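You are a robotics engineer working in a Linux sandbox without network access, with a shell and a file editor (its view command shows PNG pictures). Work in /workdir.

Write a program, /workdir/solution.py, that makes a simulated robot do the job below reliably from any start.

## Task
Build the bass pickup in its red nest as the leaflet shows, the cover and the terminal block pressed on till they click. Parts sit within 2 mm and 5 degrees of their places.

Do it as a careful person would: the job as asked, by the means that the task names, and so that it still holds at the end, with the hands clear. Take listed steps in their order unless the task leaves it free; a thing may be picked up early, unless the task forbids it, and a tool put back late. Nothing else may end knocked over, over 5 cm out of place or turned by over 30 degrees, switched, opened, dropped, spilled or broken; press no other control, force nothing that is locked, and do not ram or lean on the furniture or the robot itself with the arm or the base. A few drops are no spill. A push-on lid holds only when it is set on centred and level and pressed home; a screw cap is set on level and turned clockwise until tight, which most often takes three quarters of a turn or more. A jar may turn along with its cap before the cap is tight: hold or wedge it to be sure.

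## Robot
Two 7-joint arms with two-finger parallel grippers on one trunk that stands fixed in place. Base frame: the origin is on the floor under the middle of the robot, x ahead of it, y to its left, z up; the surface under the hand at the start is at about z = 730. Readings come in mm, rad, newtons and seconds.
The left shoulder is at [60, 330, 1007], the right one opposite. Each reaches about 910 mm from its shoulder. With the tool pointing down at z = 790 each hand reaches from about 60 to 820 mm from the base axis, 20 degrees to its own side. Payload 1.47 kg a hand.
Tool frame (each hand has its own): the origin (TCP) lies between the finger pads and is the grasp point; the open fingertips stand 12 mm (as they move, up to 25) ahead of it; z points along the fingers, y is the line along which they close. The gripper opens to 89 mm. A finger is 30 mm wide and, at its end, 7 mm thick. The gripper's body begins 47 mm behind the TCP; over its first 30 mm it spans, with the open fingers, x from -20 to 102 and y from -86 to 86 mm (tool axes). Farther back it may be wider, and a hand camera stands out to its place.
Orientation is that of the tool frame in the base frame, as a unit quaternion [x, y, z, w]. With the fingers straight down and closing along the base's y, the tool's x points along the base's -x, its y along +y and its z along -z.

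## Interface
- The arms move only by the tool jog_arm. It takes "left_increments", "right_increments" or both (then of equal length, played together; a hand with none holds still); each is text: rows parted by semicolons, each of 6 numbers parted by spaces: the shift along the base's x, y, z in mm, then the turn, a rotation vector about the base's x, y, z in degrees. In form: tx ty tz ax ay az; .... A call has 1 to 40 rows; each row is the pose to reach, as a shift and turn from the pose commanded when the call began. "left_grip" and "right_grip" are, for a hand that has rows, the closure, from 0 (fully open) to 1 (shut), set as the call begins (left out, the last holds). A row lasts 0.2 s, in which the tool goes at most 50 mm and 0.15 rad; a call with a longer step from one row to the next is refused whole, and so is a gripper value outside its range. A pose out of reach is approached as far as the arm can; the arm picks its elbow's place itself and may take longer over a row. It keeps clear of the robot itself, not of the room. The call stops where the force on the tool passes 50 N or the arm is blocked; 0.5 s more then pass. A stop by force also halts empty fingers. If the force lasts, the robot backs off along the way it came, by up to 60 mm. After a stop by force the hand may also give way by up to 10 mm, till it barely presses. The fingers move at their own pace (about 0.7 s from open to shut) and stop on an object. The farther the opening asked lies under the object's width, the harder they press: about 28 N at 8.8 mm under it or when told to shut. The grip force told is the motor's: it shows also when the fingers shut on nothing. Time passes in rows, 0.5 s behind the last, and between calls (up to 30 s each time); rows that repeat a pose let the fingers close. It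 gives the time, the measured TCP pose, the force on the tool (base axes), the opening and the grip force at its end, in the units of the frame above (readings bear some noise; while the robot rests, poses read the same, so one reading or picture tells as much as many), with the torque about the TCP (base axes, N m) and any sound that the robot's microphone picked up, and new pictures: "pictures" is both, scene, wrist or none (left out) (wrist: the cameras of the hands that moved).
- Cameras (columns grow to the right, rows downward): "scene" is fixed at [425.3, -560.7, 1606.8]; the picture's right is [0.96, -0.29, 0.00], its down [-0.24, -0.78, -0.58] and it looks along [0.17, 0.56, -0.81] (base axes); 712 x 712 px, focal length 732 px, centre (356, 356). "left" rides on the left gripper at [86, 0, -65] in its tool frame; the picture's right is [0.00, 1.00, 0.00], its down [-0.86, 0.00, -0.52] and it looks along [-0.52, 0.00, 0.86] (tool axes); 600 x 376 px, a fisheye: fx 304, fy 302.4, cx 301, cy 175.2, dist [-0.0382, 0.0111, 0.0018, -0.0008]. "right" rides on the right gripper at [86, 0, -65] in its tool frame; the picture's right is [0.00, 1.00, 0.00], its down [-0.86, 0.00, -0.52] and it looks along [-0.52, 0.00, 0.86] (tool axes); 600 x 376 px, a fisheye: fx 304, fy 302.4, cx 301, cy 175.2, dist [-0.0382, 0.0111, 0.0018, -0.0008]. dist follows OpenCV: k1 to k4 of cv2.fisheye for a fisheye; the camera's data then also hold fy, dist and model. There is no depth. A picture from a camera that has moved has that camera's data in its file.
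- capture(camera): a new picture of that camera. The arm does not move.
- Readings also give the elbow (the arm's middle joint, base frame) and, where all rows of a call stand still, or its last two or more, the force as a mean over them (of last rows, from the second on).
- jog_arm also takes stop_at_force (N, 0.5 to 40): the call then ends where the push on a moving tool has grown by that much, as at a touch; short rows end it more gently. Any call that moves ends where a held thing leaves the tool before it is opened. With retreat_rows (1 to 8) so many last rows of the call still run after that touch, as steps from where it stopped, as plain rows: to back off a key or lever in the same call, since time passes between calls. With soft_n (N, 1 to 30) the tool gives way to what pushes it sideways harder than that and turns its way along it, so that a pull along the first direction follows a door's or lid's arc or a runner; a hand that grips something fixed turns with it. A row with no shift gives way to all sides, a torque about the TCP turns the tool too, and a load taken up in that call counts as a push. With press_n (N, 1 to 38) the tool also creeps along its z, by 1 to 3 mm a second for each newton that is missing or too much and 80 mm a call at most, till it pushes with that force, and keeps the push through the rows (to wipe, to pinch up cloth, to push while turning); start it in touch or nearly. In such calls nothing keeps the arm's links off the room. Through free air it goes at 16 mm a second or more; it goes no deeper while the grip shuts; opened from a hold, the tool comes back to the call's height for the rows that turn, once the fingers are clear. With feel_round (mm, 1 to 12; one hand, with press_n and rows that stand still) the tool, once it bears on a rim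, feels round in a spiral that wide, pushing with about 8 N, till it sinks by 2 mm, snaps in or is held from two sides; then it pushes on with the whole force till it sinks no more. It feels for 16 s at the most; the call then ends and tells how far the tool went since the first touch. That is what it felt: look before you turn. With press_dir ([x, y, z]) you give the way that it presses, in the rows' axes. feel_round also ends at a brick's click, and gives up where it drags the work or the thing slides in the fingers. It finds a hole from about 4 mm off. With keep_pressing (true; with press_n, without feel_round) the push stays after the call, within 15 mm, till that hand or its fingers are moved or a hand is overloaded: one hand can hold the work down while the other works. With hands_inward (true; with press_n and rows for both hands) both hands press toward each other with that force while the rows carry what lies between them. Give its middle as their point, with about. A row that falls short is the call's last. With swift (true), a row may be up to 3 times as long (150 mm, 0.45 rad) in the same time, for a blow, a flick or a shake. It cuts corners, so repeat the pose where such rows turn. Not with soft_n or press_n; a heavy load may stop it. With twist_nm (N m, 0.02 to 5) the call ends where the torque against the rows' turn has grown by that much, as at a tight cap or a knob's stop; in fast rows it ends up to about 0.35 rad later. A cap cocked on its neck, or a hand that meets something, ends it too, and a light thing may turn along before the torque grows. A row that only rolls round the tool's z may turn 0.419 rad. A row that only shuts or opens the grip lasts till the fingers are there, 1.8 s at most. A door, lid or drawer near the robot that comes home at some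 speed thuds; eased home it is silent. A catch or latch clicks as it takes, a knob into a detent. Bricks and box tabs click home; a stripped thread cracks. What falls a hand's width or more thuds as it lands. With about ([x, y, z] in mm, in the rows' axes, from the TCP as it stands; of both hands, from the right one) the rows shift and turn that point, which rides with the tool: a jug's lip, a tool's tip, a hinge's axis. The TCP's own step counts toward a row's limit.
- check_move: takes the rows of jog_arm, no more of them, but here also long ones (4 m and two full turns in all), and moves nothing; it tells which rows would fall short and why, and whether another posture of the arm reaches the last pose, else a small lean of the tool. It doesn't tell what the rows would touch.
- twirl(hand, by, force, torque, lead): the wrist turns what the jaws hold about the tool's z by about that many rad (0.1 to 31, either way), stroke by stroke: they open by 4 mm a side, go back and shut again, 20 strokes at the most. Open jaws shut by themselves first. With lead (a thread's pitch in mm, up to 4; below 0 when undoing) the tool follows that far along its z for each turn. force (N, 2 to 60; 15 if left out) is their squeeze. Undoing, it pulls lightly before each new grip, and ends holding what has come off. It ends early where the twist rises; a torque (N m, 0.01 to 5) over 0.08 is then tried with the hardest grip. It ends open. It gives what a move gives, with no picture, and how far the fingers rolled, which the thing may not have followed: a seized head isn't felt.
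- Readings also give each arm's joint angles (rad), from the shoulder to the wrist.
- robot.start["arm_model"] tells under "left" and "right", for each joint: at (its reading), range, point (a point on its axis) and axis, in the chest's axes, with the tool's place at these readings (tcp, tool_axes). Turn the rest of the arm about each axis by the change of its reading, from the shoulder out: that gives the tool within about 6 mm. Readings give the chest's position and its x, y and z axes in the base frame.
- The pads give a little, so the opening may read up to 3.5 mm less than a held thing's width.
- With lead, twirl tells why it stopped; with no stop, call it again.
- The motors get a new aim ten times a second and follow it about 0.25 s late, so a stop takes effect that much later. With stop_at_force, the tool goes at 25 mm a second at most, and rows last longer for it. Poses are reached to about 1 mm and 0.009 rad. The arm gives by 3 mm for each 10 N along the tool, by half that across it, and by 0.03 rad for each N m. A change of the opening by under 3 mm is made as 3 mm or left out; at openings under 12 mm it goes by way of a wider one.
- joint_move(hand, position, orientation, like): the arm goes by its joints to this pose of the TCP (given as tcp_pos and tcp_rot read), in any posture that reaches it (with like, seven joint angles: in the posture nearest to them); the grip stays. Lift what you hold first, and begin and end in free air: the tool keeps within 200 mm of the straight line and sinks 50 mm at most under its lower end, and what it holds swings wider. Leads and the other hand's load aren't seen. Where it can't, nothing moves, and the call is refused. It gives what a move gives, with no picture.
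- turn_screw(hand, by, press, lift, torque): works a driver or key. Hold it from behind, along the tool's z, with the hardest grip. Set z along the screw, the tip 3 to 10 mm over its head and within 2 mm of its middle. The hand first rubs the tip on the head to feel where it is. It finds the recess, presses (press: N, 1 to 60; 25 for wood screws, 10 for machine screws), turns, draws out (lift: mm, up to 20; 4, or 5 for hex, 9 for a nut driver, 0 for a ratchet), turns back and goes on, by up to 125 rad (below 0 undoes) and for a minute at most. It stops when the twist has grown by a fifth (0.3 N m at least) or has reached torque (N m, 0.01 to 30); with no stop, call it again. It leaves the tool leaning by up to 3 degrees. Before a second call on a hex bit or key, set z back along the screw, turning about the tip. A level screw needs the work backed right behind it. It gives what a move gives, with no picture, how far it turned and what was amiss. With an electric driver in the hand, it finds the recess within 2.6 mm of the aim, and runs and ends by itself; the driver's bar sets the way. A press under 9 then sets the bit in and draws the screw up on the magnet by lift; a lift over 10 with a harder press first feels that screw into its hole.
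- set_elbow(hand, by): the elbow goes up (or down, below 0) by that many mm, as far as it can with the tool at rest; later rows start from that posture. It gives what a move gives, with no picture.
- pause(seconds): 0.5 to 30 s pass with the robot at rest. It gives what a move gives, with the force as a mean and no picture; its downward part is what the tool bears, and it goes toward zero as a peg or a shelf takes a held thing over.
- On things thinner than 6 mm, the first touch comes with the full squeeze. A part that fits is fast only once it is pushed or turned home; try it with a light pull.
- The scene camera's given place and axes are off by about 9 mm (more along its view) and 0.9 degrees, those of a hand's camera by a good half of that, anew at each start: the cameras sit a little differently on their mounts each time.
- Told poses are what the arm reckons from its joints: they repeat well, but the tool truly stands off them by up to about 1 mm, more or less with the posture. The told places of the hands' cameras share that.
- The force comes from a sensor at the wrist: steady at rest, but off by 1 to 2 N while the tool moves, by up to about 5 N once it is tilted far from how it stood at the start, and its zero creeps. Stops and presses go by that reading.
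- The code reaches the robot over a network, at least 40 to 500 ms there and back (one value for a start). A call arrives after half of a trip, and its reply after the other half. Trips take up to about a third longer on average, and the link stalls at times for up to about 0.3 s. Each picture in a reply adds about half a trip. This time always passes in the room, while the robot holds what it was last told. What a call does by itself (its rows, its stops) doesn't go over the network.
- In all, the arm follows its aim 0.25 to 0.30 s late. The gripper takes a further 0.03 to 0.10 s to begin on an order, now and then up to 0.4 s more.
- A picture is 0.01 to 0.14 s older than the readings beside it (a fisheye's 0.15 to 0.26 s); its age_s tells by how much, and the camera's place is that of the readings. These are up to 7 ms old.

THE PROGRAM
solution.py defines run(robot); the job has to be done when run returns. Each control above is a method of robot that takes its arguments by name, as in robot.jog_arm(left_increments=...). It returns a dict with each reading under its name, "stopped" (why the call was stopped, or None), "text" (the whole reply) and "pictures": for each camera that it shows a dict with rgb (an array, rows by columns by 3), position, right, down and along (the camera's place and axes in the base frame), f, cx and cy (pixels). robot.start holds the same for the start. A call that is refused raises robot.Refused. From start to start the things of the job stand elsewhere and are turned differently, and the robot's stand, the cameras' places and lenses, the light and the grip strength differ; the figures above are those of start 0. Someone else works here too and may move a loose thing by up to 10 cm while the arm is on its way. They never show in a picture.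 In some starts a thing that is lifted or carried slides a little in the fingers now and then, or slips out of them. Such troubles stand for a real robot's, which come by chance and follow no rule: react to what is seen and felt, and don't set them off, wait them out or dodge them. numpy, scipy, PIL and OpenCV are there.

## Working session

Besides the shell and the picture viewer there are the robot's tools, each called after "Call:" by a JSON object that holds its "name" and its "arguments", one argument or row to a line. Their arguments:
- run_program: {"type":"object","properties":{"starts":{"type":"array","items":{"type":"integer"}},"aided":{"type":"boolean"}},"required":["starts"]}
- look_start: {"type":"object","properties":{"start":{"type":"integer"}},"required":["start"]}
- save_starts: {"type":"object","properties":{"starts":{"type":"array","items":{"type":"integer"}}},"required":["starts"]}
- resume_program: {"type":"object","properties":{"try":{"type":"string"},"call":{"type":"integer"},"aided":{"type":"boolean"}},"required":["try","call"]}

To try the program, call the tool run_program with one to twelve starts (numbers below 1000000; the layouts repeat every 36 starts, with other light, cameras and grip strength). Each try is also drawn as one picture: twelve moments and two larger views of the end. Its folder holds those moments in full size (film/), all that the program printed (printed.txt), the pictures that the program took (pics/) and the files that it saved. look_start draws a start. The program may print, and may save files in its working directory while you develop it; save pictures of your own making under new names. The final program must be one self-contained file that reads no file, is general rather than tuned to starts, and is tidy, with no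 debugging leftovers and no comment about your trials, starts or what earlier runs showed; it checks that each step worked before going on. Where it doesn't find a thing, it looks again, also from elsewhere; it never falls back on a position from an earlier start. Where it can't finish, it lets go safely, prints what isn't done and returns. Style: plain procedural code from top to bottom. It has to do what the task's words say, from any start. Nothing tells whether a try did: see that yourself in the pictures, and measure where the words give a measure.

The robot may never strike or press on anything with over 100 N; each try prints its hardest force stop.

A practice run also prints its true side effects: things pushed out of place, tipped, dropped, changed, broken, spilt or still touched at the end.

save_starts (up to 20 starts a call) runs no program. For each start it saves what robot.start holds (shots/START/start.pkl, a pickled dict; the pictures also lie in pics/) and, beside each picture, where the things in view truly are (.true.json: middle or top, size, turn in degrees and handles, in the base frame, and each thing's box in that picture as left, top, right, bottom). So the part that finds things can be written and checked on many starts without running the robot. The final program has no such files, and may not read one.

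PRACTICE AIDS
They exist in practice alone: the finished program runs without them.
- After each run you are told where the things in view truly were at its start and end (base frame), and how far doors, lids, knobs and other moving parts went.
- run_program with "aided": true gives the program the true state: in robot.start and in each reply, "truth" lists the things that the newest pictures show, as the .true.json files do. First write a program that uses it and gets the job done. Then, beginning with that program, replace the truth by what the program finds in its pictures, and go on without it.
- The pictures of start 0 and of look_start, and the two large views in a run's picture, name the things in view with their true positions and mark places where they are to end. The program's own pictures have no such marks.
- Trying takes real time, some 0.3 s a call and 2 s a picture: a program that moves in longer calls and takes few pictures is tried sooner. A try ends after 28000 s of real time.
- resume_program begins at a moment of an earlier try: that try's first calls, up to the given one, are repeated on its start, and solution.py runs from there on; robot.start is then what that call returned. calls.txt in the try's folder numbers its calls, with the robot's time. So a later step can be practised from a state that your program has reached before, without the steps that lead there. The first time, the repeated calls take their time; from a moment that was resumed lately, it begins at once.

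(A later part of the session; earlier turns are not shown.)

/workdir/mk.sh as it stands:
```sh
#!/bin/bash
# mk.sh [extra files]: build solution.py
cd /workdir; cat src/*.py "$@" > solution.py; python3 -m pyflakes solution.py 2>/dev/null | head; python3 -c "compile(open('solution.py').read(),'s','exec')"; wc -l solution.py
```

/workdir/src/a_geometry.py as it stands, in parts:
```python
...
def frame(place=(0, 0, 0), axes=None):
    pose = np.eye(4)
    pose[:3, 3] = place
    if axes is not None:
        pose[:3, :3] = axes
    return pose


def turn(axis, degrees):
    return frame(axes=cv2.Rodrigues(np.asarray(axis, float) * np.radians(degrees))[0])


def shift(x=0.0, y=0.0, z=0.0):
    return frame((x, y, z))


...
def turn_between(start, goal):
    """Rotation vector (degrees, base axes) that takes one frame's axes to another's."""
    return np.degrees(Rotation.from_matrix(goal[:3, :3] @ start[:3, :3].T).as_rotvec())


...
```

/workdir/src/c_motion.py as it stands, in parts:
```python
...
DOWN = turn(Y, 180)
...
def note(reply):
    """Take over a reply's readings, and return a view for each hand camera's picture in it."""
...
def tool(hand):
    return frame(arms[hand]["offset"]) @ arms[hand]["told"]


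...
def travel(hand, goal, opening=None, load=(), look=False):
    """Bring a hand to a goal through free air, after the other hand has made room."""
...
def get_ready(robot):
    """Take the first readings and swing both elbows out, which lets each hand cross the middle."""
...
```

```bash
cd /workdir && ls runs/010_start122 && wc runs/010_start122/printed.txt && cut -c1-200 runs/010_start122/printed.txt | head -130
```

```text
calls.txt
film
film.png
log.pkl
pics
printed.txt
solution.py
  581  8820 51171 runs/010_start122/printed.txt
  37.9 c11 calibrate right [652.06  73.02 760.5    0.     0.   -89.88] 0.73 [ 3.51  2.68 -2.11  0.06 -0.25 -0.46]
  52.6 c14 calibrate left [653.33  73.36 759.02   0.     0.   -89.94] 0.71 [-0.28  2.29  1.75  0.22  0.36 -0.19]
  52.6 c14 map_parts baseplate:[488 156 742] block:[746 -81 744]L cream:[809 403 746] cover:[ 602 -298  748] magnet:[627 266 750] spacer:[617 365 749],[657 365 751] black:[505 284 746] pole:[572  82 7
  62.6 c15 examine baseplate #15 [489.1  156.01 742.92] d[0.84 0.48 1.31] lean 1
  67.7 c18 lower left [ 1.05 -0.    0.5 ] F [-0.2  0.  -0.1]
  71.2 c20 take baseplate left tilt 1 cost 0.3 drop 0.0 open 64 seat True w 54.1 
  73.5 c21 sight_held #21 [-0.12  0.12 -0.45  0.7   0.44  0.14] 0.46
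  73.5 c21 sight_seat    d[-0.87  0.26  0.53 -0.11  0.13 -0.04] err [ 0.03  0.47 13.17  0.76  0.3   0.39]
  75.1 c22 sight_held #22 [-0.01 -0.02 -0.01  0.4  -0.   -0.  ] 0.44
  75.1 c22 sight_seat    d[-0.47  0.12  0.84 -0.07  0.13 -0.08] err [ 0.31  0.12  6.38  0.46  0.12 -0.07]
  76.5 c23 sight_held #23 [-0.   -0.02  0.01  0.19 -0.04 -0.02] 0.44
  76.5 c23 sight_seat    d[-0.29  0.18  0.76 -0.02  0.16 -0.01] err [-0.21 -1.16  7.03 -0.09 -0.13 -0.2 ]
  78.0 c24 sight_held #24 [-0.05  0.02 -0.01 -0.06  0.01 -0.02] 0.44
  78.0 c24 sight_seat    d[-0.44  0.19  0.9  -0.06  0.16 -0.09] err [ 0.26  0.4   6.   -0.09 -0.1  -0.1 ]
  79.4 c25 sight_held #25 [ 0.02 -0.03  0.    0.1  -0.    0.  ] 0.44
  79.4 c25 sight_seat    d[-0.49  0.18  0.68 -0.08  0.13 -0.02] err [ 0.26  0.37  6.92  0.02 -0.08  0.31]
  82.6 c27    ! stopped in row 6 (left hand): the force on the tool changed by as much as was asked; the commanded pose now li  F [ 0.1  0.3 -0.3] w 54.1
  82.6 c27 lower left [ 0.29 -0.14  3.61] F [ 0.1  0.3 -0.3]
  84.2 c28 sight_held #28 [-0.01  0.    0.    0.   -0.01 -0.01] 0.44
  84.2 c28 sight_seat    d[-0.53  0.15  0.29 -0.07  0.12 -0.09] err [ 0.19  0.05  6.69  0.03 -0.1  -0.11]
  87.3 c30    ! stopped in row 6 (left hand): the force on the tool changed by as much as was asked; the commanded pose now li  F [-0.3  0.1  0.1] w 54.1
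  87.3 c30 lower left [0.21 0.3  3.84] F [-0.3  0.1  0.1]
  89.0 c31 sight_held #31 [ 0.01  0.    0.02 -0.11 -0.05  0.02] 0.45
  89.0 c31 sight_seat    d[-0.42  0.29  0.48 -0.1   0.14 -0.06] err [-0.14  0.05  6.14  0.19  0.12 -0.25]
  90.5 c32 sight_held #32 [ 0.02 -0.03 -0.02  0.1  -0.    0.02] 0.44
  90.5 c32 sight_seat    d[-0.43  0.06  0.53 -0.04  0.13 -0.05] err [-0.03 -0.02  6.82 -0.04 -0.31  0.28]
  91.9 c33 sight_held #33 [-0.    0.03  0.   -0.01 -0.05 -0.03] 0.46
  91.9 c33 sight_seat    d[-0.48 -0.2   0.43 -0.03  0.13 -0.01] err [-0.27  0.13  6.71 -0.21  0.36  0.21]
  93.3 c34 sight_held #34 [-0.02  0.02  0.03 -0.08  0.09 -0.03] 0.46
  93.3 c34 sight_seat    d[-0.61  0.31  0.4  -0.11  0.14 -0.07] err [ 0.1  -0.23  6.39 -0.07 -0.27 -0.51]
  94.7 c35 sight_held #35 [ 0.01  0.   -0.06 -0.01 -0.08 -0.01] 0.46
  94.7 c35 sight_seat    d[-0.55  0.09  0.36 -0.08  0.13 -0.04] err [-0.1  -0.02  7.2   0.18  0.09 -0.04]
  98.3 c37    ! stopped in row 9 (left hand): the force on the tool changed by as much as was asked; the commanded pose now li  F [-0.2  0.   0.7] w 54.1
  98.3 c37 lower left [0.18 0.38 3.2 ] F [-0.2  0.   0.7]
 103.0 c40 sight_seat    d[-0.61  0.2   0.19 -0.04  0.12 -0.03]
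 103.0 c40 sight_fitted baseplate #40 [ 0.42  0.13  2.02 -0.03 -0.58  0.36] 0.52
 103.0 c40 install baseplate True ==========
 106.0 c41 examine spacer #41 [617.55 365.97 749.42] d[0.25 0.47 0.23] lean 0
 110.9 c44 lower left [-0.15 -0.41  0.03] F [ 0.  -0.2  0.1]
 113.7 c46 take spacer left tilt -0 cost 0.3 drop 0.0 open 16 seat True w 5.5 
 116.6 c47 sight_held #47 [ 0.58  0.06 -0.05  0.01 -0.43 -0.24] 0.61
 116.6 c47 sight_seat    d[-1.32 -0.17  1.1   0.53 -0.05  0.05] err [-1.37 -0.16 11.39  0.23 -0.55 -0.28]
 118.2 c48 sight_held #48 [ 0.16 -0.   -0.09  0.02 -0.47 -0.02] 0.60
 118.2 c48 sight_seat    d[-0.98 -0.05  1.32  0.61  0.02 -0.11] err [ 0.22 -0.42  4.91  0.26 -0.3  -0.13]
 119.6 c49 sight_held #49 [ 0.21 -0.01 -0.09  0.02 -0.46 -0.01] 0.63
 119.6 c49 sight_seat    d[-1.26 -0.19  1.14  0.49 -0.01 -0.02] err [ 0.28 -0.35  6.22  0.15 -0.82 -0.2 ]
 121.0 c50 sight_held #50 [ 0.16  0.   -0.1   0.   -0.37 -0.01] 0.65
 121.0 c50 sight_seat    d[-0.96 -0.17  1.27  0.49  0.01 -0.02] err [ 0.59  1.08  5.04 -0.05 -0.2   0.22]
 122.5 c51 sight_held #51 [ 0.17 -0.02 -0.11  0.02 -0.39  0.06] 0.66
 122.5 c51 sight_seat    d[-1.16 -0.08  1.    0.51 -0.01  0.03] err [-0.66 -0.87  5.35  0.23 -0.17 -0.25]
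 125.8 c53 lower left [0.54 0.45 1.52] F [-0.5  0.7  2.9]
 130.5 c56 sight_seat    d[-1.25  0.4   0.55  0.1  -0.07 -0.02]
 130.5 c56 sight_fitted spacer 1 #56 [-0.1  -0.14 -0.3   0.01  0.76 -0.38] 0.58
 130.5 c56 install spacer 1 True ==========
 133.5 c57 examine spacer #57 [658.02 366.03 750.05] d[ 0.76  1.31 -0.78] lean 0
 138.4 c60 lower left [ 0.27  0.3  -0.62] F [0.2 0.3 0.1]
 141.2 c62 take spacer left tilt -0 cost 0.3 drop 0.0 open 16 seat True w 5.5 
 144.1 c63 sight_held #63 [ 0.31  0.14 -0.09  0.   -0.25 -0.35] 0.60
 144.1 c63 sight_seat    d[-0.64  0.26  1.75  0.28  0.16 -0.28] err [ 0.09 -0.1  10.11  0.27 -0.31  0.26]
 145.7 c64 sight_held #64 [ 0.07  0.01 -0.05  0.02  0.12 -0.05] 0.63
 145.7 c64 sight_seat    d[-0.82  0.46  2.16  0.13  0.16 -0.34] err [-0.46 -0.11  5.55 -0.3   0.07 -0.24]
 147.2 c65 sight_held #65 [ 0.01 -0.   -0.05  0.03  0.01 -0.04] 0.63
 147.2 c65 sight_seat    d[-0.98  0.44  2.22  0.24 -0.12 -0.37] err [-0.47  0.12  5.42  0.53 -0.06  0.27]
 148.6 c66 sight_held #66 [ 0.07 -0.   -0.06  0.    0.03  0.09] 0.62
 148.6 c66 sight_seat    d[-0.75  0.29  2.03  0.21 -0.08 -0.36] err [ 0.47  0.28  5.77 -0.19 -0.14 -0.13]
 150.0 c67 sight_held #67 [ 0.05  0.02 -0.05  0.    0.13 -0.02] 0.60
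 150.0 c67 sight_seat    d[-0.86  0.36  2.09  0.23 -0.15 -0.37] err [ 0.42  0.36  5.67 -0.16 -0.08 -0.15]
 153.6 c69    ! stopped in row 7 (left hand): the force on the tool changed by as much as was asked; the commanded pose now li  F [0.1 0.4 0.4] w 5.5
 153.6 c69 lower left [ 0.32 -0.84  3.48] F [0.1 0.4 0.4]
 155.1 c70 sight_held #70 [-0.   -0.03 -0.07  0.04 -0.12 -0.02] 0.65
 155.1 c70 sight_seat    d[-0.87  0.4   1.92  0.39  0.14 -0.25] err [-0.68 -0.42  4.97  0.22  0.16 -0.28]
 156.6 c71 sight_held #71 [ 0.01 -0.01 -0.06  0.03  0.02 -0.04] 0.62
 156.6 c71 sight_seat    d[-0.73  0.43  1.9   0.23  0.07 -0.3 ] err [-0.66 -0.36  5.91  0.09  0.13 -0.27]
 158.0 c72 sight_held #72 [ 0.04 -0.01 -0.03  0.01  0.13 -0.01] 0.64
 158.0 c72 sight_seat    d[-0.81  0.25  2.21  0.32 -0.15 -0.38] err [ 0.49 -0.    4.84 -0.05 -0.41  0.3 ]
 159.4 c73 sight_held #73 [-0.02 -0.01 -0.06  0.02  0.02 -0.02] 0.63
 159.4 c73 sight_seat    d[-0.92  0.49  2.15  0.22 -0.1  -0.4 ] err [0.36 0.07 5.77 0.15 0.12 0.31]
 160.9 c74 sight_held #74 [ 0.03 -0.   -0.06  0.02  0.1   0.01] 0.64
 160.9 c74 sight_seat    d[-0.91  0.55  1.75  0.38  0.01 -0.32] err [ 0.01  0.07  5.92 -0.11  0.58 -0.26]
 164.3 c76    ! stopped in row 8 (left hand): the force on the tool changed by as much as was asked; the commanded pose now li  F [-0.1  0.5  0.9] w 5.5
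 164.3 c76 lower left [-0.18 -0.16  3.24] F [-0.1  0.5  0.9]
 165.8 c77 sight_held #77 [ 0.01 -0.   -0.06  0.01  0.11  0.02] 0.64
 165.8 c77 sight_seat    d[-0.75  0.53  1.96  0.4  -0.2  -0.39] err [-0.22 -0.08  5.03  0.02  0.1   0.22]
 169.1 c79    ! stopped in row 7 (left hand): the force on the tool changed by as much as was asked; the commanded pose now li  F [0.2 0.2 0.6] w 5.5
 169.1 c79 lower left [ 0.16 -0.74  3.05] F [0.2 0.2 0.6]
 170.6 c80 sight_held #80 [ 0.12  0.01 -0.08  0.01 -0.14 -0.01] 0.62
 170.6 c80 sight_seat    d[-0.85  0.65  2.14  0.08  0.12 -0.26] err [-1.04 -0.22  5.03 -0.26  0.25 -0.42]
 172.1 c81 sight_held #81 [-0.04 -0.01 -0.05  0.03  0.02 -0.03] 0.65
 172.1 c81 sight_seat    d[-1.12  0.74  2.13  0.32  0.09 -0.3 ] err [-0.44 -0.52  5.98  0.44 -0.03  0.1 ]
 173.5 c82 sight_held #82 [ 0.03 -0.01 -0.07  0.02 -0.01  0.  ] 0.60
 173.5 c82 sight_seat    d[-0.77  0.44  2.21  0.43  0.12 -0.26] err [ 0.23  0.03  4.92  0.17  0.26 -0.45]
 174.9 c83 sight_held #83 [ 0.07 -0.   -0.06  0.01  0.06  0.03] 0.62
 174.9 c83 sight_seat    d[-0.83  0.27  2.04  0.25 -0.21 -0.43] err [ 0.46 -0.01  5.86 -0.3  -0.43  0.26]
 176.4 c84 sight_held #84 [-0.02  0.01 -0.05  0.01  0.21 -0.  ] 0.62
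 176.4 c84 sight_seat    d[-0.7   0.43  2.12  0.03  0.08 -0.28] err [-0.51  0.56  5.86 -0.23  0.52  0.13]
 180.0 c86    ! stopped in row 7 (left hand): the force on the tool changed by as much as was asked; the commanded pose now li  F [ 0.1 -0.2  0.4] w 5.5
 180.0 c86 lower left [0.19 0.35 0.56] F [ 0.1 -0.2  0.4]
 184.7 c89 sight_seat    d[-0.86  0.59  1.31 -0.17 -0.24 -0.25]
 184.7 c89 sight_fitted spacer 2 #89 [-0.12  0.09  0.06 -0.02  1.06 -0.2 ] 0.61
 184.7 c89 install spacer 2 True ==========
 187.2 c90 examine magnet #90 [627.68 265.72 750.28] d[ 0.79  0.11 -0.13] lean 0
 192.1 c93 lower left [ 0.3   0.07 -0.43] F [ 0.4 -0.3  0.1]
 195.1 c95 take magnet left tilt -0 cost 0.3 drop 0.0 open 22 seat True w 12.0 
 197.3 c96 sight_held #96 [ 0.11 -0.09 -0.13  0.02 -0.31  0.26] 0.58
 197.3 c96 sight_seat    d[-0.95  0.49  1.31 -0.11  0.18 -0.26] err [-1.29  1.04 10.31 -0.28 -0.33  0.55]
 199.0 c97 sight_held #97 [ 0.14  0.03 -0.03 -0.02 -0.21  0.04] 0.58
 199.0 c97 sight_seat    d[-0.78  0.2   1.75 -0.02  0.03 -0.44] err [ 0.29  0.46  5.56  0.46 -0.5   0.25]
 200.4 c98 sight_held #98 [ 0.09  0.   -0.05 -0.01 -0.23  0.09] 0.59
 200.4 c98 sight_seat    d[-0.82  0.49  1.57  0.04  0.3  -0.41] err [-0.13 -0.51  5.25 -0.32  0.04 -0.19]
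 201.9 c99 sight_held #99 [ 0.03  0.02 -0.03 -0.01 -0.11 -0.05] 0.56
 201.9 c99 sight_seat    d[-0.91  0.73  0.64 -0.58 -0.01 -0.15] err [ 0.34  0.54  6.96 -0.54 -0.66  0.01]
 203.3 c100 sight_held #100 [ 0.12  0.01 -0.07 -0.01 -0.2   0.05] 0.64
 203.3 c100 sight_seat    d[-0.85  0.43  1.5  -0.01 -0.17 -0.27] err [ 0.21 -0.62  4.44  0.58 -0.14  0.17]
 206.6 c102 lower left [-0.19  0.01  1.95] F [-0.1  0.3  2.5]
 211.3 c105 sight_seat    d[-0.68  0.26  0.55 -0.15 -0.09  0.04]
 211.3 c105 sight_fitted magnet #105 [-0.37  0.14 -0.13 -0.02  0.85  0.02] 0.60
 211.3 c105 install magnet True ==========
 215.6 c106 examine cream #106 [809.3  403.45 746.28] d[0.62 0.27 0.71] lean 1
 220.5 c109 lower left [ 0.25 -0.04 -0.83] F [0.8 0.5 0. ]
 223.3 c111 take cream left tilt 15 cost 2.1 drop 0.0 open 32 seat True w 22.1 
 228.0 c112 sight_held #112 [-0.26  0.06 -0.33  0.06  0.07  0.11] 0.87
 228.0 c112 sight_seat    d[-0.33 -0.18  0.08  0.12 -0.14 -0.11] err [ 0.69  0.79 21.85  0.13  0.3   0.16]
 229.6 c113 sight_held #113 [-0.01  0.01 -0.04  0.07  0.03 -0.  ] 0.87
 229.6 c113 sight_seat    d[-0.31  0.12  0.43 -0.04 -0.15 -0.14] err [-0.1  -0.83 13.55  0.12 -0.11  0.2 ]
 231.1 c114 sight_held #114 [-0.01  0.   -0.03  0.05  0.03  0.01] 0.87
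 231.1 c114 sight_seat    d[-0.56 -0.15  0.57  0.07 -0.22 -0.03] err [ 0.53  0.49 14.71  0.06  0.01 -0.37]
 232.5 c115 sight_held #115 [ 0.    0.01  0.    0.03 -0.01  0.  ] 0.88
 232.5 c115 sight_seat    d[-0.14  0.07  0.59 -0.   -0.08 -0.05] err [-0.44 -0.52 14.5   0.14 -0.14  0.14]
 233.9 c116 sight_held #116 [ 0.    0.01 -0.01  0.04  0.02 -0.01] 0.87
 233.9 c116 sight_seat    d[-0.39 -0.14  0.62  0.08 -0.18 -0.25] err [-0.12 -0.14 14.41 -0.28  0.27  0.35]
```

```bash
cd /workdir && sed -n 20,40p runs/010_start122/calls.txt | cut -c1-420; echo; grep -n "heard\|snap\|click" runs/010_start122/printed.txt | cut -c1-260; grep -n "install\|sight_fitted" runs/010_start122/printed.txt | cut -c1-160
```

```text
20 71.2 s jog_arm
21 73.5 s jog_arm
22 75.1 s jog_arm
23 76.5 s jog_arm
24 78.0 s jog_arm
25 79.4 s jog_arm
26 80.6 s jog_arm
27 82.6 s jog_arm
28 84.2 s jog_arm
29 85.5 s jog_arm
30 87.3 s jog_arm
31 89.0 s jog_arm
32 90.5 s jog_arm
33 91.9 s jog_arm
34 93.3 s jog_arm
35 94.7 s jog_arm
36 95.9 s jog_arm
37 98.3 s jog_arm
38 99.4 s jog_arm
39 101.1 s jog_arm
40 103.0 s jog_arm

575: 842.5 c457    ! None {'heard': 'snap'} F [-8.7 -7.6 24.7] w 22.1
36: 103.0 c40 sight_fitted baseplate #40 [ 0.42  0.13  2.02 -0.03 -0.58  0.36] 0.52
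37: 103.0 c40 install baseplate True ==========
53: 130.5 c56 sight_fitted spacer 1 #56 [-0.1  -0.14 -0.3   0.01  0.76 -0.38] 0.58
54: 130.5 c56 install spacer 1 True ==========
99: 184.7 c89 sight_fitted spacer 2 #89 [-0.12  0.09  0.06 -0.02  1.06 -0.2 ] 0.61
100: 184.7 c89 install spacer 2 True ==========
116: 211.3 c105 sight_fitted magnet #105 [-0.37  0.14 -0.13 -0.02  0.85  0.02] 0.60
117: 211.3 c105 install magnet True ==========
134: 243.8 c121 sight_fitted cream bobbin #121 [ 0.53  0.21  2.31 -0.06 -0.67 -0.26] 0.89
135: 243.8 c121 install cream bobbin True ==========
212: 328.6 c173 sight_fitted black bobbin #173 [ 0.44 -0.17  0.21 -0.01 -0.41  0.04] 0.49
213: 328.6 c173 install black bobbin True ==========
229: 358.2 c189 sight_fitted pole 1 #189 [-0.08 -0.01  0.64  0.    0.    0.  ] 0.53
230: 358.2 c189 install pole 1 True ==========
259: 397.1 c212 sight_fitted pole 2 #212 [ 0.06  0.   -0.62  0.    0.    0.  ] 0.33
260: 397.1 c212 install pole 2 True ==========
335: 482.9 c264 sight_fitted pole 3 #264 [-0.01  0.03 -3.33  0.    0.    0.  ] 0.08
336: 482.9 c264 install pole 3 True ==========
377: 533.3 c294 sight_fitted pole 4 #294 [ 0.05 -0.03  0.56  0.    0.    0.  ] 0.68
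378: 533.3 c294 install pole 4 True ==========
418: 585.8 c324 sight_fitted pole 5 #324 [ 0.09  0.05 -1.9   0.    0.    0.  ] 0.53
419: 585.8 c324 install pole 5 True ==========
454: 631.0 c351 sight_fitted pole 6 #351 [-0.   -0.01 -0.39  0.    0.    0.  ] 0.55
455: 631.0 c351 install pole 6 True ==========
484: 678.8 c375 sight_fitted pole 7 #375 [ 0.05 -0.02  0.27  0.    0.    0.  ] 0.50
485: 678.8 c375 install pole 7 True ==========
495: 703.8 c388 sight_fitted pole 8 #388 [-0.12 -0.    0.06  0.    0.    0.  ] 0.49
496: 703.8 c388 install pole 8 True ==========
514: 746.3 c406 sight_fitted cover #406 [-0.47  0.76  3.5  -0.19  0.81 -0.03] 0.62
515: 746.3 c406 install cover True ==========
578: 848.0 c460 sight_fitted block #460 [-0.02 -0.19 -0.58 -0.26  3.25  0.37] 0.74
579: 848.0 c460 install block True ==========
```

View /workdir/runs/010_start122/film.png

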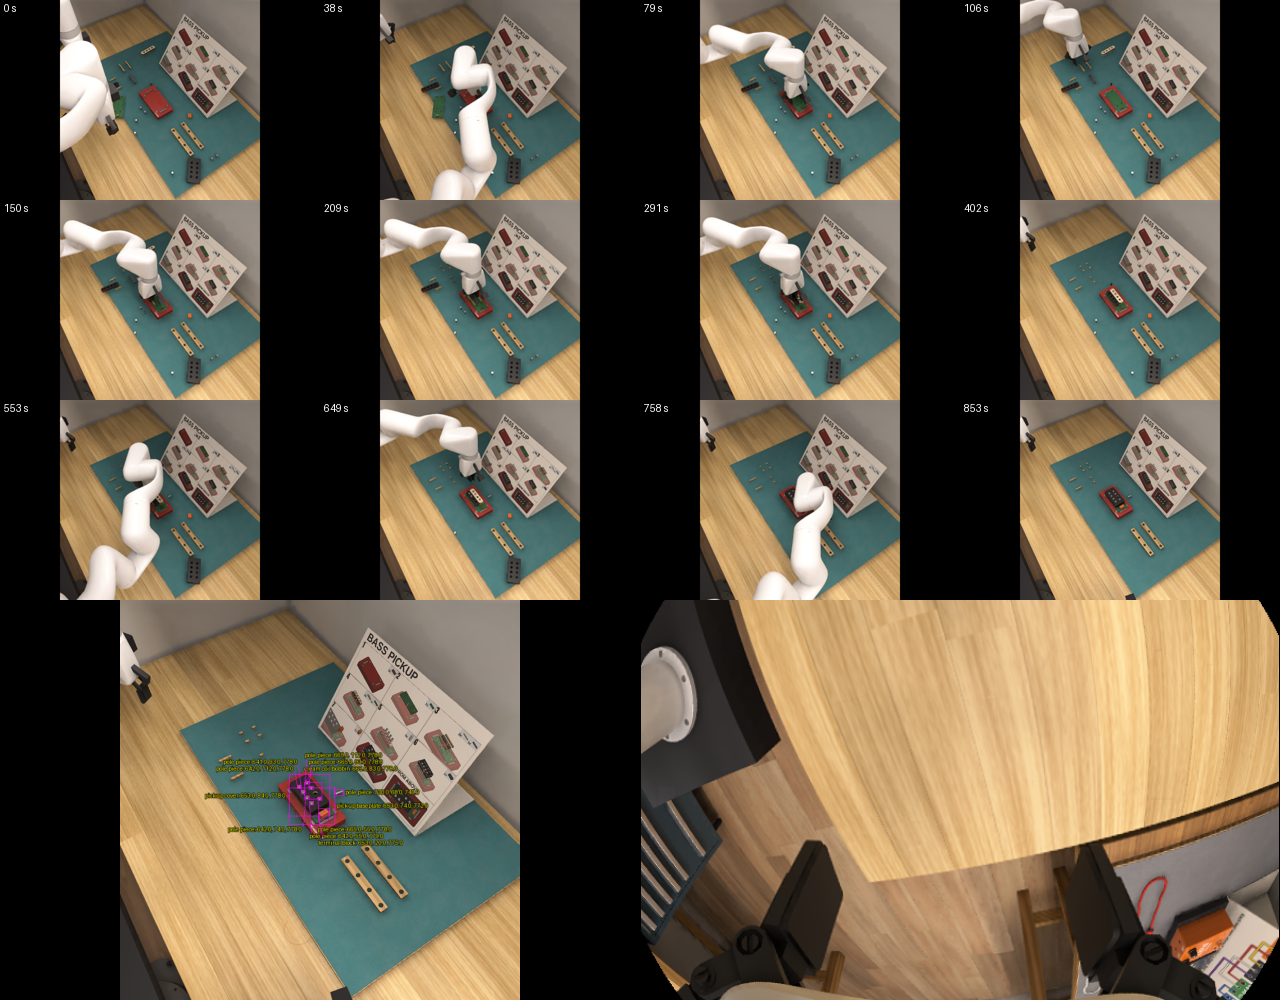

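```bash
cd /workdir && sed -n '131,135p;136,150p;205,262p' runs/010_start122/printed.txt | cut -c1-150 | sed 's/the force on the tool changed by as much as was asked; the commanded pose now li/TOUCH/' | grep -v sight_held; echo ...; sed -n '496,516p' runs/010_start122/printed.txt | cut -c1-700
```

```text
 238.9 c118    ! stopped in row 15 (left hand): the force on the tool changed by as much as was asked; the commanded pose now l  F [0.7 0.1 0.6] w 22.
 238.9 c118 lower left [ 1.08 -0.48  3.78] F [0.7 0.1 0.6]
 243.8 c121 sight_seat    d[-0.74  0.61  0.3  -0.19 -0.14 -0.02]
 243.8 c121 sight_fitted cream bobbin #121 [ 0.53  0.21  2.31 -0.06 -0.67 -0.26] 0.89
 243.8 c121 install cream bobbin True ==========
 247.9 c122 examine black #122 [505.4  284.46 746.46] d[0.46 0.89 0.86] lean 1
 252.9 c125 lower left [-0.05  0.3  -0.2 ] F [ 0.3  0.2 -0.1]
 255.7 c127 take black left tilt 1 cost 1.5 drop 4.9 open 32 seat True w 22.1 
 259.6 c128 sight_seat    d[-1.38  0.37  0.2  -0.38 -0.12 -0.09] err [-1.43  0.4  21.22 -0.19 -0.11  0.67]
 261.2 c129 sight_seat    d[-0.9  -0.04  0.45 -0.22 -0.04 -0.1 ] err [ 0.62 -0.1  14.86  0.2   0.51  0.14]
 262.7 c130 sight_seat    d[-0.86  0.07  0.3  -0.22 -0.08 -0.13] err [-0.71  0.37 15.28 -0.16  0.27  0.28]
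 264.1 c131 sight_seat    d[-1.56  0.15  0.34 -0.08 -0.13 -0.09] err [-0.99 -0.17 15.17  0.08 -0.04 -0.28]
 265.6 c132 sight_seat    d[-0.19  0.35  0.52 -0.13 -0.03 -0.09] err [ 0.67 -0.05 14.67 -0.02  0.02 -0.23]
 268.3 c134    ! stopped in row 4 (left hand): TOUCH  F [ 0.9 -1.9  1.2] w 
 268.3 c134 lower left [0.48 0.27 9.18] F [ 0.9 -1.9  1.2]
 316.7 c166 sight_seat    d[-0.4   0.58  0.42 -0.38  0.01 -0.08] err [ 0.45  0.53 14.31 -0.26  0.02 -0.12]
 318.1 c167 sight_seat    d[-0.15  0.35  0.46 -0.4   0.02 -0.05] err [ 0.03 -0.4  15.03 -0.23 -0.13 -0.21]
 322.1 c169    ! stopped in row 11 (left hand): the force on the tool changed by as much as was asked; the commanded pose now l  F [-0.1 -1.2  0.6] w 
 322.1 c169 lower left [ 0.15 -0.48  3.8 ] F [-0.1 -1.2  0.6]
 328.6 c173 sight_seat    d[-1.78  0.54  2.73  0.04 -0.3  -0.34]
 328.6 c173 sight_fitted black bobbin #173 [ 0.44 -0.17  0.21 -0.01 -0.41  0.04] 0.49
 328.6 c173 install black bobbin True ==========
 330.6 c174 examine pole #174 [572.88  81.14 750.47] d[ 0.38 -0.36  0.01] lean 0
 335.6 c177 lower left [-0.12  0.26 -0.24] F [-0.1 -0.2  0. ]
 338.4 c179 take pole left tilt -0 cost 1.8 drop 3.2 open 19 seat True w 9.2 
 342.1 c180 sight_seat    d[-1.11  0.38  2.35 -0.44 -0.02 -0.25] err [ 0.73 -1.19 23.55 -0.41 -0.83  0.35]
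 343.7 c181 sight_seat    d[-1.13  1.19  3.02 -0.1  -0.06 -0.17] err [-0.77  0.31 19.92  0.37  0.27 -0.19]
 345.2 c182 sight_seat    d[-1.06  0.72  2.79 -0.34 -0.01 -0.27] err [-0.61  0.04 20.04  0.28  0.23 -0.11]
 346.6 c183 sight_seat    d[-1.    0.27  2.62 -0.39  0.05 -0.29] err [ 0.65 -0.38 18.88 -0.41  0.28  0.45]
 348.1 c184 sight_seat    d[-1.13  0.58  2.6  -0.34  0.05 -0.25] err [-0.22  0.66 19.91 -0.07  0.01 -0.08]
 353.5 c186 lower left [0.27 0.09 1.29] F [0.  0.  2.6]
 358.2 c189 sight_seat    d[-1.07  0.91  1.19 -0.93 -0.32 -0.47]
 358.2 c189 sight_fitted pole 1 #189 [-0.08 -0.01  0.64  0.    0.    0.  ] 0.53
 358.2 c189 install pole 1 True ==========
 360.4 c190 examine pole #190 [575.84  50.48 750.47] d[-1.16  0.48  0.01] lean 0
 365.5 c193 lower left [-0.19 -0.53  0.13] F [ 0.1 -0.3  0.1]
 368.3 c195 take pole left tilt -0 cost 1.8 drop 3.2 open 19 seat True w 9.7 
 370.6 c196 sight_seat    d[-1.06  0.79  1.4  -0.78 -0.27 -0.41] err [ 0.13 -1.41 25.71  0.37 -0.73  0.33]
 372.2 c197 sight_seat    d[-1.    0.76  1.51 -0.66 -0.15 -0.4 ] err [-0.86 -0.27 19.77 -0.2  -0.13  0.3 ]
 373.7 c198 sight_seat    d[-1.09  0.74  1.57 -0.71 -0.15 -0.33] err [ 0.64  0.01 19.74  0.06  0.36 -0.26]
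 375.2 c199 sight_seat    d[-0.91  0.59  1.74 -0.81 -0.18 -0.37] err [-0.61 -0.34 18.86 -0.18 -0.1  -0.21]
 376.7 c200 sight_seat    d[-1.17  0.63  1.92 -0.64 -0.11 -0.36] err [-0.45 -0.41 19.46 -0.25  0.18  0.29]
 379.9 c202    ! stopped in row 6 (left hand): TOUCH  F [-0.1 -0.1 -0.2] w 
 379.9 c202 lower left [ 0.27  0.09 14.26] F [-0.1 -0.1 -0.2]
 381.4 c203 sight_seat    d[-1.05  0.59  2.35 -0.53  0.16 -0.25] err [ 0.2   0.43 19.05 -0.08  0.13 -0.34]
 382.9 c204 sight_seat    d[-1.03  0.86  2.75 -0.35  0.27 -0.17] err [ 0.3   0.39 19.69 -0.2   0.45  0.09]
 384.3 c205 sight_seat    d[-0.93  0.54  2.64 -0.43  0.19 -0.22] err [-0.2  -0.35 19.75  0.3   0.25  0.13]
 385.8 c206 sight_seat    d[-0.82  0.46  2.68 -0.49  0.23 -0.16] err [-0.36  0.67 19.44 -0.02 -0.15  0.07]
 387.3 c207 sight_seat    d[-1.05  0.57  2.71 -0.56  0.17 -0.23] err [-0.11 -0.73 19.17  0.05 -0.19  0.14]
 392.4 c209    ! stopped in row 16 (left hand): the force on the tool changed by as much as was asked; the commanded pose now l  F [0.4 0.1 0.3] w 9.7
 392.4 c209 lower left [-0.28  0.14  0.74] F [0.4 0.1 0.3]
 397.1 c212 sight_seat    d[-1.26  0.76  1.22 -1.23 -0.41 -0.58]
 397.1 c212 sight_fitted pole 2 #212 [ 0.06  0.   -0.62  0.    0.    0.  ] 0.33
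 397.1 c212 install pole 2 True ==========
 404.6 c214 examine pole #214 [ 519.97 -259.69  750.47] d[-1.53 -0.69  0.01] lean 0
 410.4 c217 lower left [-0.17  0.65  0.8 ] F [-0.4  0.2  0.3]
...
 703.8 c388 install pole 8 True ==========
 712.6 c390 examine cover #390 [ 602.08 -297.74  749.36] d[-0.1  -0.06  1.07] lean 1
 717.5 c393 lower left [-0.44 -0.2   0.05] F [-0.3 -0.4  0.3]
 720.9 c395 take cover right tilt 8 cost 1.3 drop 0.0 open 62 seat True w 51.5 
 724.5 c396 sight_held #396 [-0.85  0.09 -0.49 -0.18  0.44  0.15] 0.60
 724.5 c396 sight_seat    d[ 0.12 -0.38 -0.53  0.04  0.    0.04] err [-1.27 -0.3  26.62 -0.36  0.53  0.15]
 726.2 c397 sight_held #397 [-0.09 -0.01 -0.11 -0.07 -0.1   0.04] 0.61
 726.2 c397 sight_seat    d[ 0.39 -0.12 -0.75  0.01  0.02  0.21] err [ 0.45  0.21 19.6   0.41 -0.11 -0.07]
 727.7 c398 sight_held #398 [ 0.04  0.01  0.01  0.01  0.06 -0.01] 0.63
 727.7 c398 sight_seat    d[ 0.46 -0.46 -0.74  0.02  0.04  0.06] err [ 0.19 -0.2  19.76  0.03  0.26  0.07]
 729.1 c399 sight_held #399 [ 0.05 -0.01  0.02 -0.04  0.03  0.03] 0.61
 729.1 c399 sight_seat    d[ 0.3  -0.23 -0.68  0.03  0.08  0.05] err [-0.48  0.42 19.56 -0.28 -0.09  0.13]
 730.6 c400 sight_held #400 [-0.12  0.04 -0.04  0.06 -0.09 -0.07] 0.60
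 730.6 c400 sight_seat    d[ 0.32 -0.04 -0.81  0.03  0.05  0.12] err [ 0.28 -0.06 19.17 -0.25 -0.22 -0.02]
 736.1 c402    ! stopped in row 18 (right hand): the force on the tool changed by as much as was asked; the commanded pose now   F [-0.5 -0.4  1. ] w 51.5
 736.1 c402 lower left [-0.17  0.28  5.06] F [-0.5 -0.4  1. ]
 740.8 c403 push False .05]|right_force: [-5.6, -4.2, 20.3]|right_torque: [-0.08, 0.07, 0.02]|right_width: 51.5|right_gripper_force: 27.8|right_joint angles: [0.124, 1.435, 1.36, 0.829, -1.241, 1.4, -0.658]|right_elbow: [343.1, -242.9, 1035.9]|right joints allow a turn about the tool's z of: [3.665, -2.269]|chest position: [-0.5, -0.1, 1007.0]|chest axes: [[1.0, 0.0, 0.0006], [0.0, 1.0, 0.0001], [-0.0006, -0.0001, 1.0]]
 746.3 c406 sight_seat    d[ 0.31 -0.33 -0.52  0.16 -0.34  0.08]
 746.3 c406 sight_fitted cover #406 [-0.47  0.76  3.5  -0.19  0.81 -0.03] 0.62
 746.3 c406 install cover True ==========
 750.1 c407 examine block #407 [745.04 -80.18 744.82] d[-0.99  0.44  0.74] lean 90
```

```bash
cd /workdir && cat > e1.py <<'EOF'


np.set_printoptions(precision=2, suppress=True, linewidth=200)
def run(robot):
    get_ready(robot)
    h='left'
    out=open('exp.txt','w')
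    goal=shift(620,80,900)@turn(Z,90)@DOWN
    travel(h,goal,40)
    cmd=goal.copy()
    def go(tag,rows,**o):
        nonlocal cmd
        r=robot.jog_arm(left_increments='; '.join(' '.join('%.3f'%v for v in row) for row in rows),pictures='none',**o)
        note(r)
        cmd=frame(cmd[:3,3]+np.array(rows[-1][:3]),(turn(np.array(rows[-1][3:],float),1)@cmd)[:3,:3])
        T=tool(h)
        print(tag,np.r_[(T-cmd)[:3,3],turn_between(cmd,T)],r['time_s'],r['stopped'] or '',file=out)
        return r
    z=[0]*6
    for k in range(4): r=go('zero',[z])
    print(r['text'],file=out)
    for k in range(8): go('x.05',[[.05,0,0,0,0,0]])
    for k in range(8): go('x.3',[[.3,0,0,0,0,0]])
    for k in range(8): go('x.3 hold',[[.3,0,0,0,0,0]]*4)
    for k in range(8): go('x1',[[1*(-1)**k,0,0,0,0,0]]*2)
    for k in range(8): go('z-2',[[0,0,-2*(-1)**k,0,0,0]]*2)
    for k in range(8): go('z-10 saf',[[0,0,-j*(-1)**k,0,0,0] for j in range(1,11)],stop_at_force=4)
    for k in range(8): go('z-30',[[0,0,-30*(-1)**k,0,0,0]]*2)
    for k in range(6): go('soft',[[0,0,-j*(-1)**k,0,0,0] for j in range(1,6)],soft_n=3)
    for k in range(6):
        go('press',[z]*3,press_n=3)
        cmd=tool(h).copy()
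    for k in range(4): go('grip',[z],left_grip=0.5+0.1*(k%2))
    for k in range(6): go('rot',[[0,0,0,0,0,0.2]]*2)
    for k in range(3):
        note(robot.pause(seconds=1)); print('pause',(tool(h)-cmd)[:3,3],file=out)
    out.close()
EOF
./mk.sh e1.py
```

```text
1537 solution.py
```

Call:
{"name": "run_program", "arguments": {
  "starts": [122],
  "aided": true
}}

```text
start 122: the program ran to its end; ended at 123 s after 88 calls; force stops 0; side effects: none; picture: runs/011_start122/film.png
truly, at the start (base frame, mm): pickup baseplate middle [489.0, 156.0, 750.0], turned -123.0 degrees; bar magnet middle [628.0, 265.0, 751.0], turned -90.0 degrees; maple spacer middle [618.0, 365.0, 751.0], turned -90.0 degrees; maple spacer middle [658.0, 365.0, 751.0], turned -90.0 degrees; black coil bobbin middle [505.0, 284.0, 746.0], turned -4.0 degrees; cream coil bobbin middle [809.0, 403.0, 746.0], turned 6.0 degrees; pole piece middle [721.0, -302.0, 751.0], turned -88.0 degrees; pole piece middle [577.0, 50.0, 751.0], turned 128.0 degrees; pole piece middle [694.0, -300.0, 751.0], turned -40.0 degrees; pole piece middle [519.0, 33.0, 751.0], turned -15.0 degrees; pole piece middle [694.0, 183.0, 751.0], turned -90.0 degrees; pole piece middle [483.0, -20.0, 751.0], turned -144.0 degrees; pole piece middle [572.0, 82.0, 751.0], turned -30.0 degrees; pole piece middle [521.0, -259.0, 751.0], turned -54.0 degrees; pickup cover middle [602.0, -298.0, 750.0], turned -130.0 degrees; terminal block middle [745.0, -80.0, 746.0], turned -33.0 degrees
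truly, at the end (base frame, mm): pickup baseplate middle [489.0, 156.0, 750.0], turned -123.0 degrees; bar magnet middle [628.0, 265.0, 751.0], turned -90.0 degrees; maple spacer middle [618.0, 365.0, 751.0], turned -90.0 degrees; maple spacer middle [658.0, 365.0, 751.0], turned -90.0 degrees; black coil bobbin middle [505.0, 284.0, 746.0], turned -4.0 degrees; cream coil bobbin middle [809.0, 403.0, 746.0], turned 6.0 degrees; pole piece middle [721.0, -302.0, 751.0], turned -88.0 degrees; pole piece middle [577.0, 50.0, 751.0], turned 128.0 degrees; pole piece middle [694.0, -300.0, 751.0], turned -40.0 degrees; pole piece middle [519.0, 33.0, 751.0], turned -15.0 degrees; pole piece middle [694.0, 183.0, 751.0], turned -90.0 degrees; pole piece middle [483.0, -20.0, 751.0], turned -144.0 degrees; pole piece middle [572.0, 82.0, 751.0], turned -30.0 degrees; pole piece middle [521.0, -259.0, 751.0], turned -54.0 degrees; pickup cover middle [602.0, -298.0, 750.0], turned -130.0 degrees; terminal block middle [745.0, -80.0, 746.0], turned -33.0 degrees
```

```bash
cd /workdir && cut -c1-130 runs/011_start122/exp.txt
```

```text
zero [-0.13 -0.47  0.09  0.08  0.08 -0.32] 12.8 
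zero [-0.13 -0.47  0.09  0.08  0.08 -0.32] 13.7 
zero [-0.13 -0.47  0.09  0.08  0.08 -0.32] 14.6 
zero [-0.13 -0.47  0.09  0.08  0.08 -0.32] 15.4 
time_s: 15.4
left_tcp_pos: [619.1, 79.3, 901.3]
left_tcp_rot: [-0.705, 0.709, 0.001, 0.0]
left_force: [0.2, -0.1, -0.1]
left_mean force: [0.15, -0.06, -0.07]
left_torque: [0.0, 0.03, -0.01]
left_width: 40.0
left_gripper_force: 0.2
left_joint angles: [-0.408, 1.244, 1.583, 1.405, -1.251, 1.637, -0.567]
left_elbow: [334.9, 392.0, 1102.0]
right_tcp_pos: [449.5, -380.3, 980.0]
right_tcp_rot: [0.001, 1.0, -0.001, 0.0]
right_force: [-0.2, 0.2, 0.1]
right_mean force: [-0.14, 0.23, 0.09]
right_torque: [-0.03, -0.03, 0.0]
right_width: 88.8
right_gripper_force: 0.1
right_joint angles: [-1.407, 1.525, 2.161, 2.149, -1.182, 2.03, -2.292]
right_elbow: [151.1, -610.1, 1048.9]
left joints allow a turn about the tool's z of: [2.443, -4.014]
chest position: [-0.0, -0.0, 1007.0]
chest axes: [[1.0, 0.0, 0.0], [0.0, 1.0, 0.0], [0.0, 0.0, 1.0]]
x.05 [-0.18 -0.47  0.09  0.08  0.08 -0.32] 16.3 
x.05 [-0.23 -0.47  0.09  0.08  0.08 -0.32] 17.2 
x.05 [-0.28 -0.47  0.09  0.08  0.08 -0.32] 18.1 
x.05 [-0.33 -0.47  0.09  0.08  0.08 -0.32] 19.0 
x.05 [-0.38 -0.47  0.09  0.08  0.08 -0.32] 19.9 
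x.05 [-0.43 -0.47  0.09  0.08  0.08 -0.32] 20.8 
x.05 [-0.48 -0.47  0.09  0.08  0.08 -0.32] 21.7 
x.05 [-0.53 -0.47  0.09  0.08  0.08 -0.32] 22.6 
x.3 [ 0.67 -0.37  0.19  0.08  0.08 -0.16] 23.5 
x.3 [ 0.27 -0.47  0.19  0.08  0.08 -0.16] 24.4 
x.3 [-0.03 -0.37  0.19  0.08  0.08 -0.16] 25.3 
x.3 [-0.33 -0.37  0.19  0.08  0.08 -0.16] 26.2 
x.3 [ 0.77 -0.07  0.09  0.08  0.08 -0.16] 27.1 
x.3 [ 0.37 -0.07  0.09  0.08  0.08 -0.16] 28.0 
x.3 [ 0.07 -0.07  0.09  0.08  0.08 -0.16] 28.9 
x.3 [-0.23 -0.07  0.09  0.08  0.08 -0.16] 29.8 
x.3 hold [ 0.47 -0.77 -0.11  0.08  0.08 -0.16] 31.3 
x.3 hold [ 0.17 -0.77 -0.11  0.08  0.08 -0.16] 32.8 
x.3 hold [ 0.47  0.23  0.09  0.08  0.08 -0.16] 34.3 
x.3 hold [ 0.17  0.23  0.09  0.08  0.08 -0.16] 35.8 
x.3 hold [ 0.67 -0.27  0.09  0.08  0.08 -0.16] 37.2 
x.3 hold [ 0.37 -0.27  0.09  0.08  0.08 -0.16] 38.7 
x.3 hold [ 0.07 -0.27  0.09  0.08  0.08 -0.16] 40.2 
x.3 hold [-0.23 -0.27  0.09  0.08  0.08 -0.16] 41.7 
x1 [ 0.07  0.13  0.19  0.08  0.08 -0.16] 42.8 
x1 [ 0.97  0.13  0.19  0.08  0.08 -0.16] 43.9 
x1 [-0.03  0.13  0.19  0.08  0.08 -0.16] 45.0 
x1 [ 0.97  0.13  0.19  0.08  0.08 -0.16] 46.1 
x1 [-0.03  0.13  0.19  0.08  0.08 -0.16] 47.2 
x1 [ 0.97  0.13  0.19  0.08  0.08 -0.16] 48.3 
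x1 [-0.03  0.13  0.19  0.08  0.08 -0.16] 49.4 
x1 [ 0.97  0.13  0.19  0.08  0.08 -0.16] 50.5 
z-2 [ 0.67 -0.17 -0.21  0.08  0.08 -0.16] 51.6 
z-2 [ 0.47  0.03 -0.21  0.08  0.08 -0.16] 52.7 
z-2 [ 0.47 -0.27 -0.21  0.08  0.08 -0.16] 53.8 
z-2 [ 0.57 -0.07 -0.21  0.08  0.08 -0.16] 54.9 
z-2 [ 0.57 -0.17 -0.31  0.08  0.08 -0.32] 56.0 
z-2 [ 0.67 -0.17 -0.01  0.08  0.08 -0.16] 57.1 
z-2 [ 0.57 -0.07 -0.51  0.08  0.08 -0.16] 58.2 
z-2 [ 0.67 -0.17 -0.01  0.08  0.08 -0.16] 59.3 
z-10 saf [ 0.17  0.23 -0.21  0.08  0.08 -0.16] 62.0 
z-10 saf [-0.13  0.03  0.39  0.08  0.08 -0.16] 64.7 
z-10 saf [ 0.37 -0.17 -0.51  0.08  0.08 -0.16] 67.3 
z-10 saf [ 0.17 -0.37  0.29  0.08  0.08 -0.16] 70.0 
z-10 saf [ 0.47 -0.27 -0.01  0.08  0.08 -0.16] 72.7 
z-10 saf [-0.03 -0.17  0.39  0.08  0.08 -0.16] 75.4 
z-10 saf [ 0.17 -0.67  0.09  0.08  0.08 -0.16] 78.1 
z-10 saf [-0.03 -0.47  0.09  0.08  0.08 -0.16] 80.8 
z-30 [ 0.07 -0.27 -0.01  0.08  0.08 -0.16] 81.9 
z-30 [ 0.27 -0.07 -0.21  0.08  0.08 -0.16] 83.0 
z-30 [-0.33 -0.07 -0.51  0.08  0.08 -0.16] 84.1 
z-30 [-0.13 -0.27 -0.01  0.08  0.08 -0.32] 85.2 
z-30 [ 0.37 -0.37  0.09  0.08  0.08 -0.16] 86.3 
z-30 [-0.03 -0.17  0.19  0.08  0.08 -0.32] 87.4 
z-30 [ 0.47  0.13  0.39  0.08  0.08 -0.16] 88.5 
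z-30 [-0.23 -0.17 -0.31  0.08  0.08 -0.32] 89.6 
soft [ 0.27 -0.47  0.19  0.08  0.08 -0.16] 91.3 
soft [-0.03 -0.37 -0.41  0.08  0.08 -0.16] 93.0 
soft [-0.03 -0.27  0.09  0.08  0.08 -0.16] 94.7 
soft [-0.13 -0.37 -0.31  0.08  0.08 -0.16] 96.3 
soft [ 0.27 -0.37 -0.31  0.08  0.08 -0.16] 98.0 
soft [ 0.17 -0.57 -0.11  0.08  0.08 -0.16] 99.7 
press [ 0.07 -0.47 -3.61  0.08  0.08 -0.16] 101.0 
press [ 0.3  0.2 -4.7  0.   0.   0. ] 102.3 
press [ 0.1  0.  -3.1  0.   0.   0. ] 103.6 
press [-0.9  -0.2  -4.3  -0.    0.   -0.16] 104.9 
press [ 0.4   0.5  -3.8   0.   -0.    0.16] 106.2 
press [ 0.   0.  -3.4  0.   0.   0. ] 107.5 
grip [-0.1  -0.1  -0.1  -0.    0.   -0.16] 108.6 
grip [-0.1  -0.1  -0.1  -0.    0.   -0.16] 109.7 
grip [ 0.    0.    0.   -0.    0.   -0.16] 110.8 
grip [ 0.    0.   -0.1  -0.    0.   -0.16] 111.9 
rot [ 0.    0.    0.   -0.    0.   -0.36] 113.0 
rot [-0.1  -0.1   0.    0.08 -0.08  0.09] 114.1 
rot [-0.1  -0.1  -0.1   0.08 -0.08 -0.28] 115.2 
rot [-0.1  -0.1  -0.1   0.08 -0.08  0.17] 116.3 
rot [-0.1  -0.1  -0.1   0.08 -0.08 -0.19] 117.4 
rot [-0.1  -0.1  -0.1   0.08 -0.08 -0.39] 118.5 
pause [-0.1 -0.1 -0.1]
pause [-0.1 -0.1 -0.1]
pause [-0.1 -0.1  0. ]
```

```bash
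cd /workdir && ls runs/010_start122/pics | head -30 | tr '\n' ' '; cat mont.py; python3 - <<'EOF'
import cv2,numpy as np
from mont import mont
P='runs/010_start122/pics/'
ims=[]
for n in ['010_right','011_right','013_left','040_left']:
    im=cv2.imread(P+n+'.png'); 
    if im is None: print(n,'none'); continue
    ims.append(cv2.resize(im,None,fx=1.5,fy=1.5,interpolation=cv2.INTER_CUBIC))
cv2.imwrite('v/a.png',np.vstack([np.hstack(ims[:2]),np.hstack(ims[2:4])]))
EOF
```

```text
000_left.json 000_left.png 000_right.json 000_right.png 000_scene.json 000_scene.png 004_left.json 004_left.png 005_left.json 005_left.png 007_left.json 007_left.png 010_right.json 010_right.png 011_right.json 011_right.png 013_right.json 013_right.png 014_right.json 014_right.png 016_right.json 016_right.png 020_left.json 020_left.png 021_left.json 021_left.png 023_left.json 023_left.png 031_left.json 031_left.png import sys, cv2, numpy as np
def mont(files, out, cols, scale=1.0):
    ims=[cv2.imread(f) if isinstance(f,str) else f for f in files]
    ims=[cv2.resize(i,None,fx=scale,fy=scale,interpolation=cv2.INTER_AREA if scale<1 else cv2.INTER_CUBIC) for i in ims]
    h=max(i.shape[0] for i in ims); w=max(i.shape[1] for i in ims)
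    rows=(len(ims)+cols-1)//cols
    M=np.zeros((rows*h,cols*w,3),np.uint8)
    for k,i in enumerate(ims):
        if i.ndim==2: i=cv2.cvtColor(i,cv2.COLOR_GRAY2BGR)
        M[k//cols*h:k//cols*h+i.shape[0],k%cols*w:k%cols*w+i.shape[1]]=i
    cv2.imwrite(out,M)
if __name__=='__main__':
    mont(sys.argv[4:],sys.argv[1],int(sys.argv[2]),float(sys.argv[3]))
013_left none[ WARN:0@0.024] global loadsave.cpp:275 findDecoder imread_('runs/010_start122/pics/013_left.png'): can't open/read file: check file path/integrity
Traceback (most recent call last):
  File "<stdin>", line 9, in <module>
ValueError: all the input array dimensions except for the concatenation axis must match exactly, but along dimension 1, the array at index 0 has size 1800 and the array at index 1 has size 900
```

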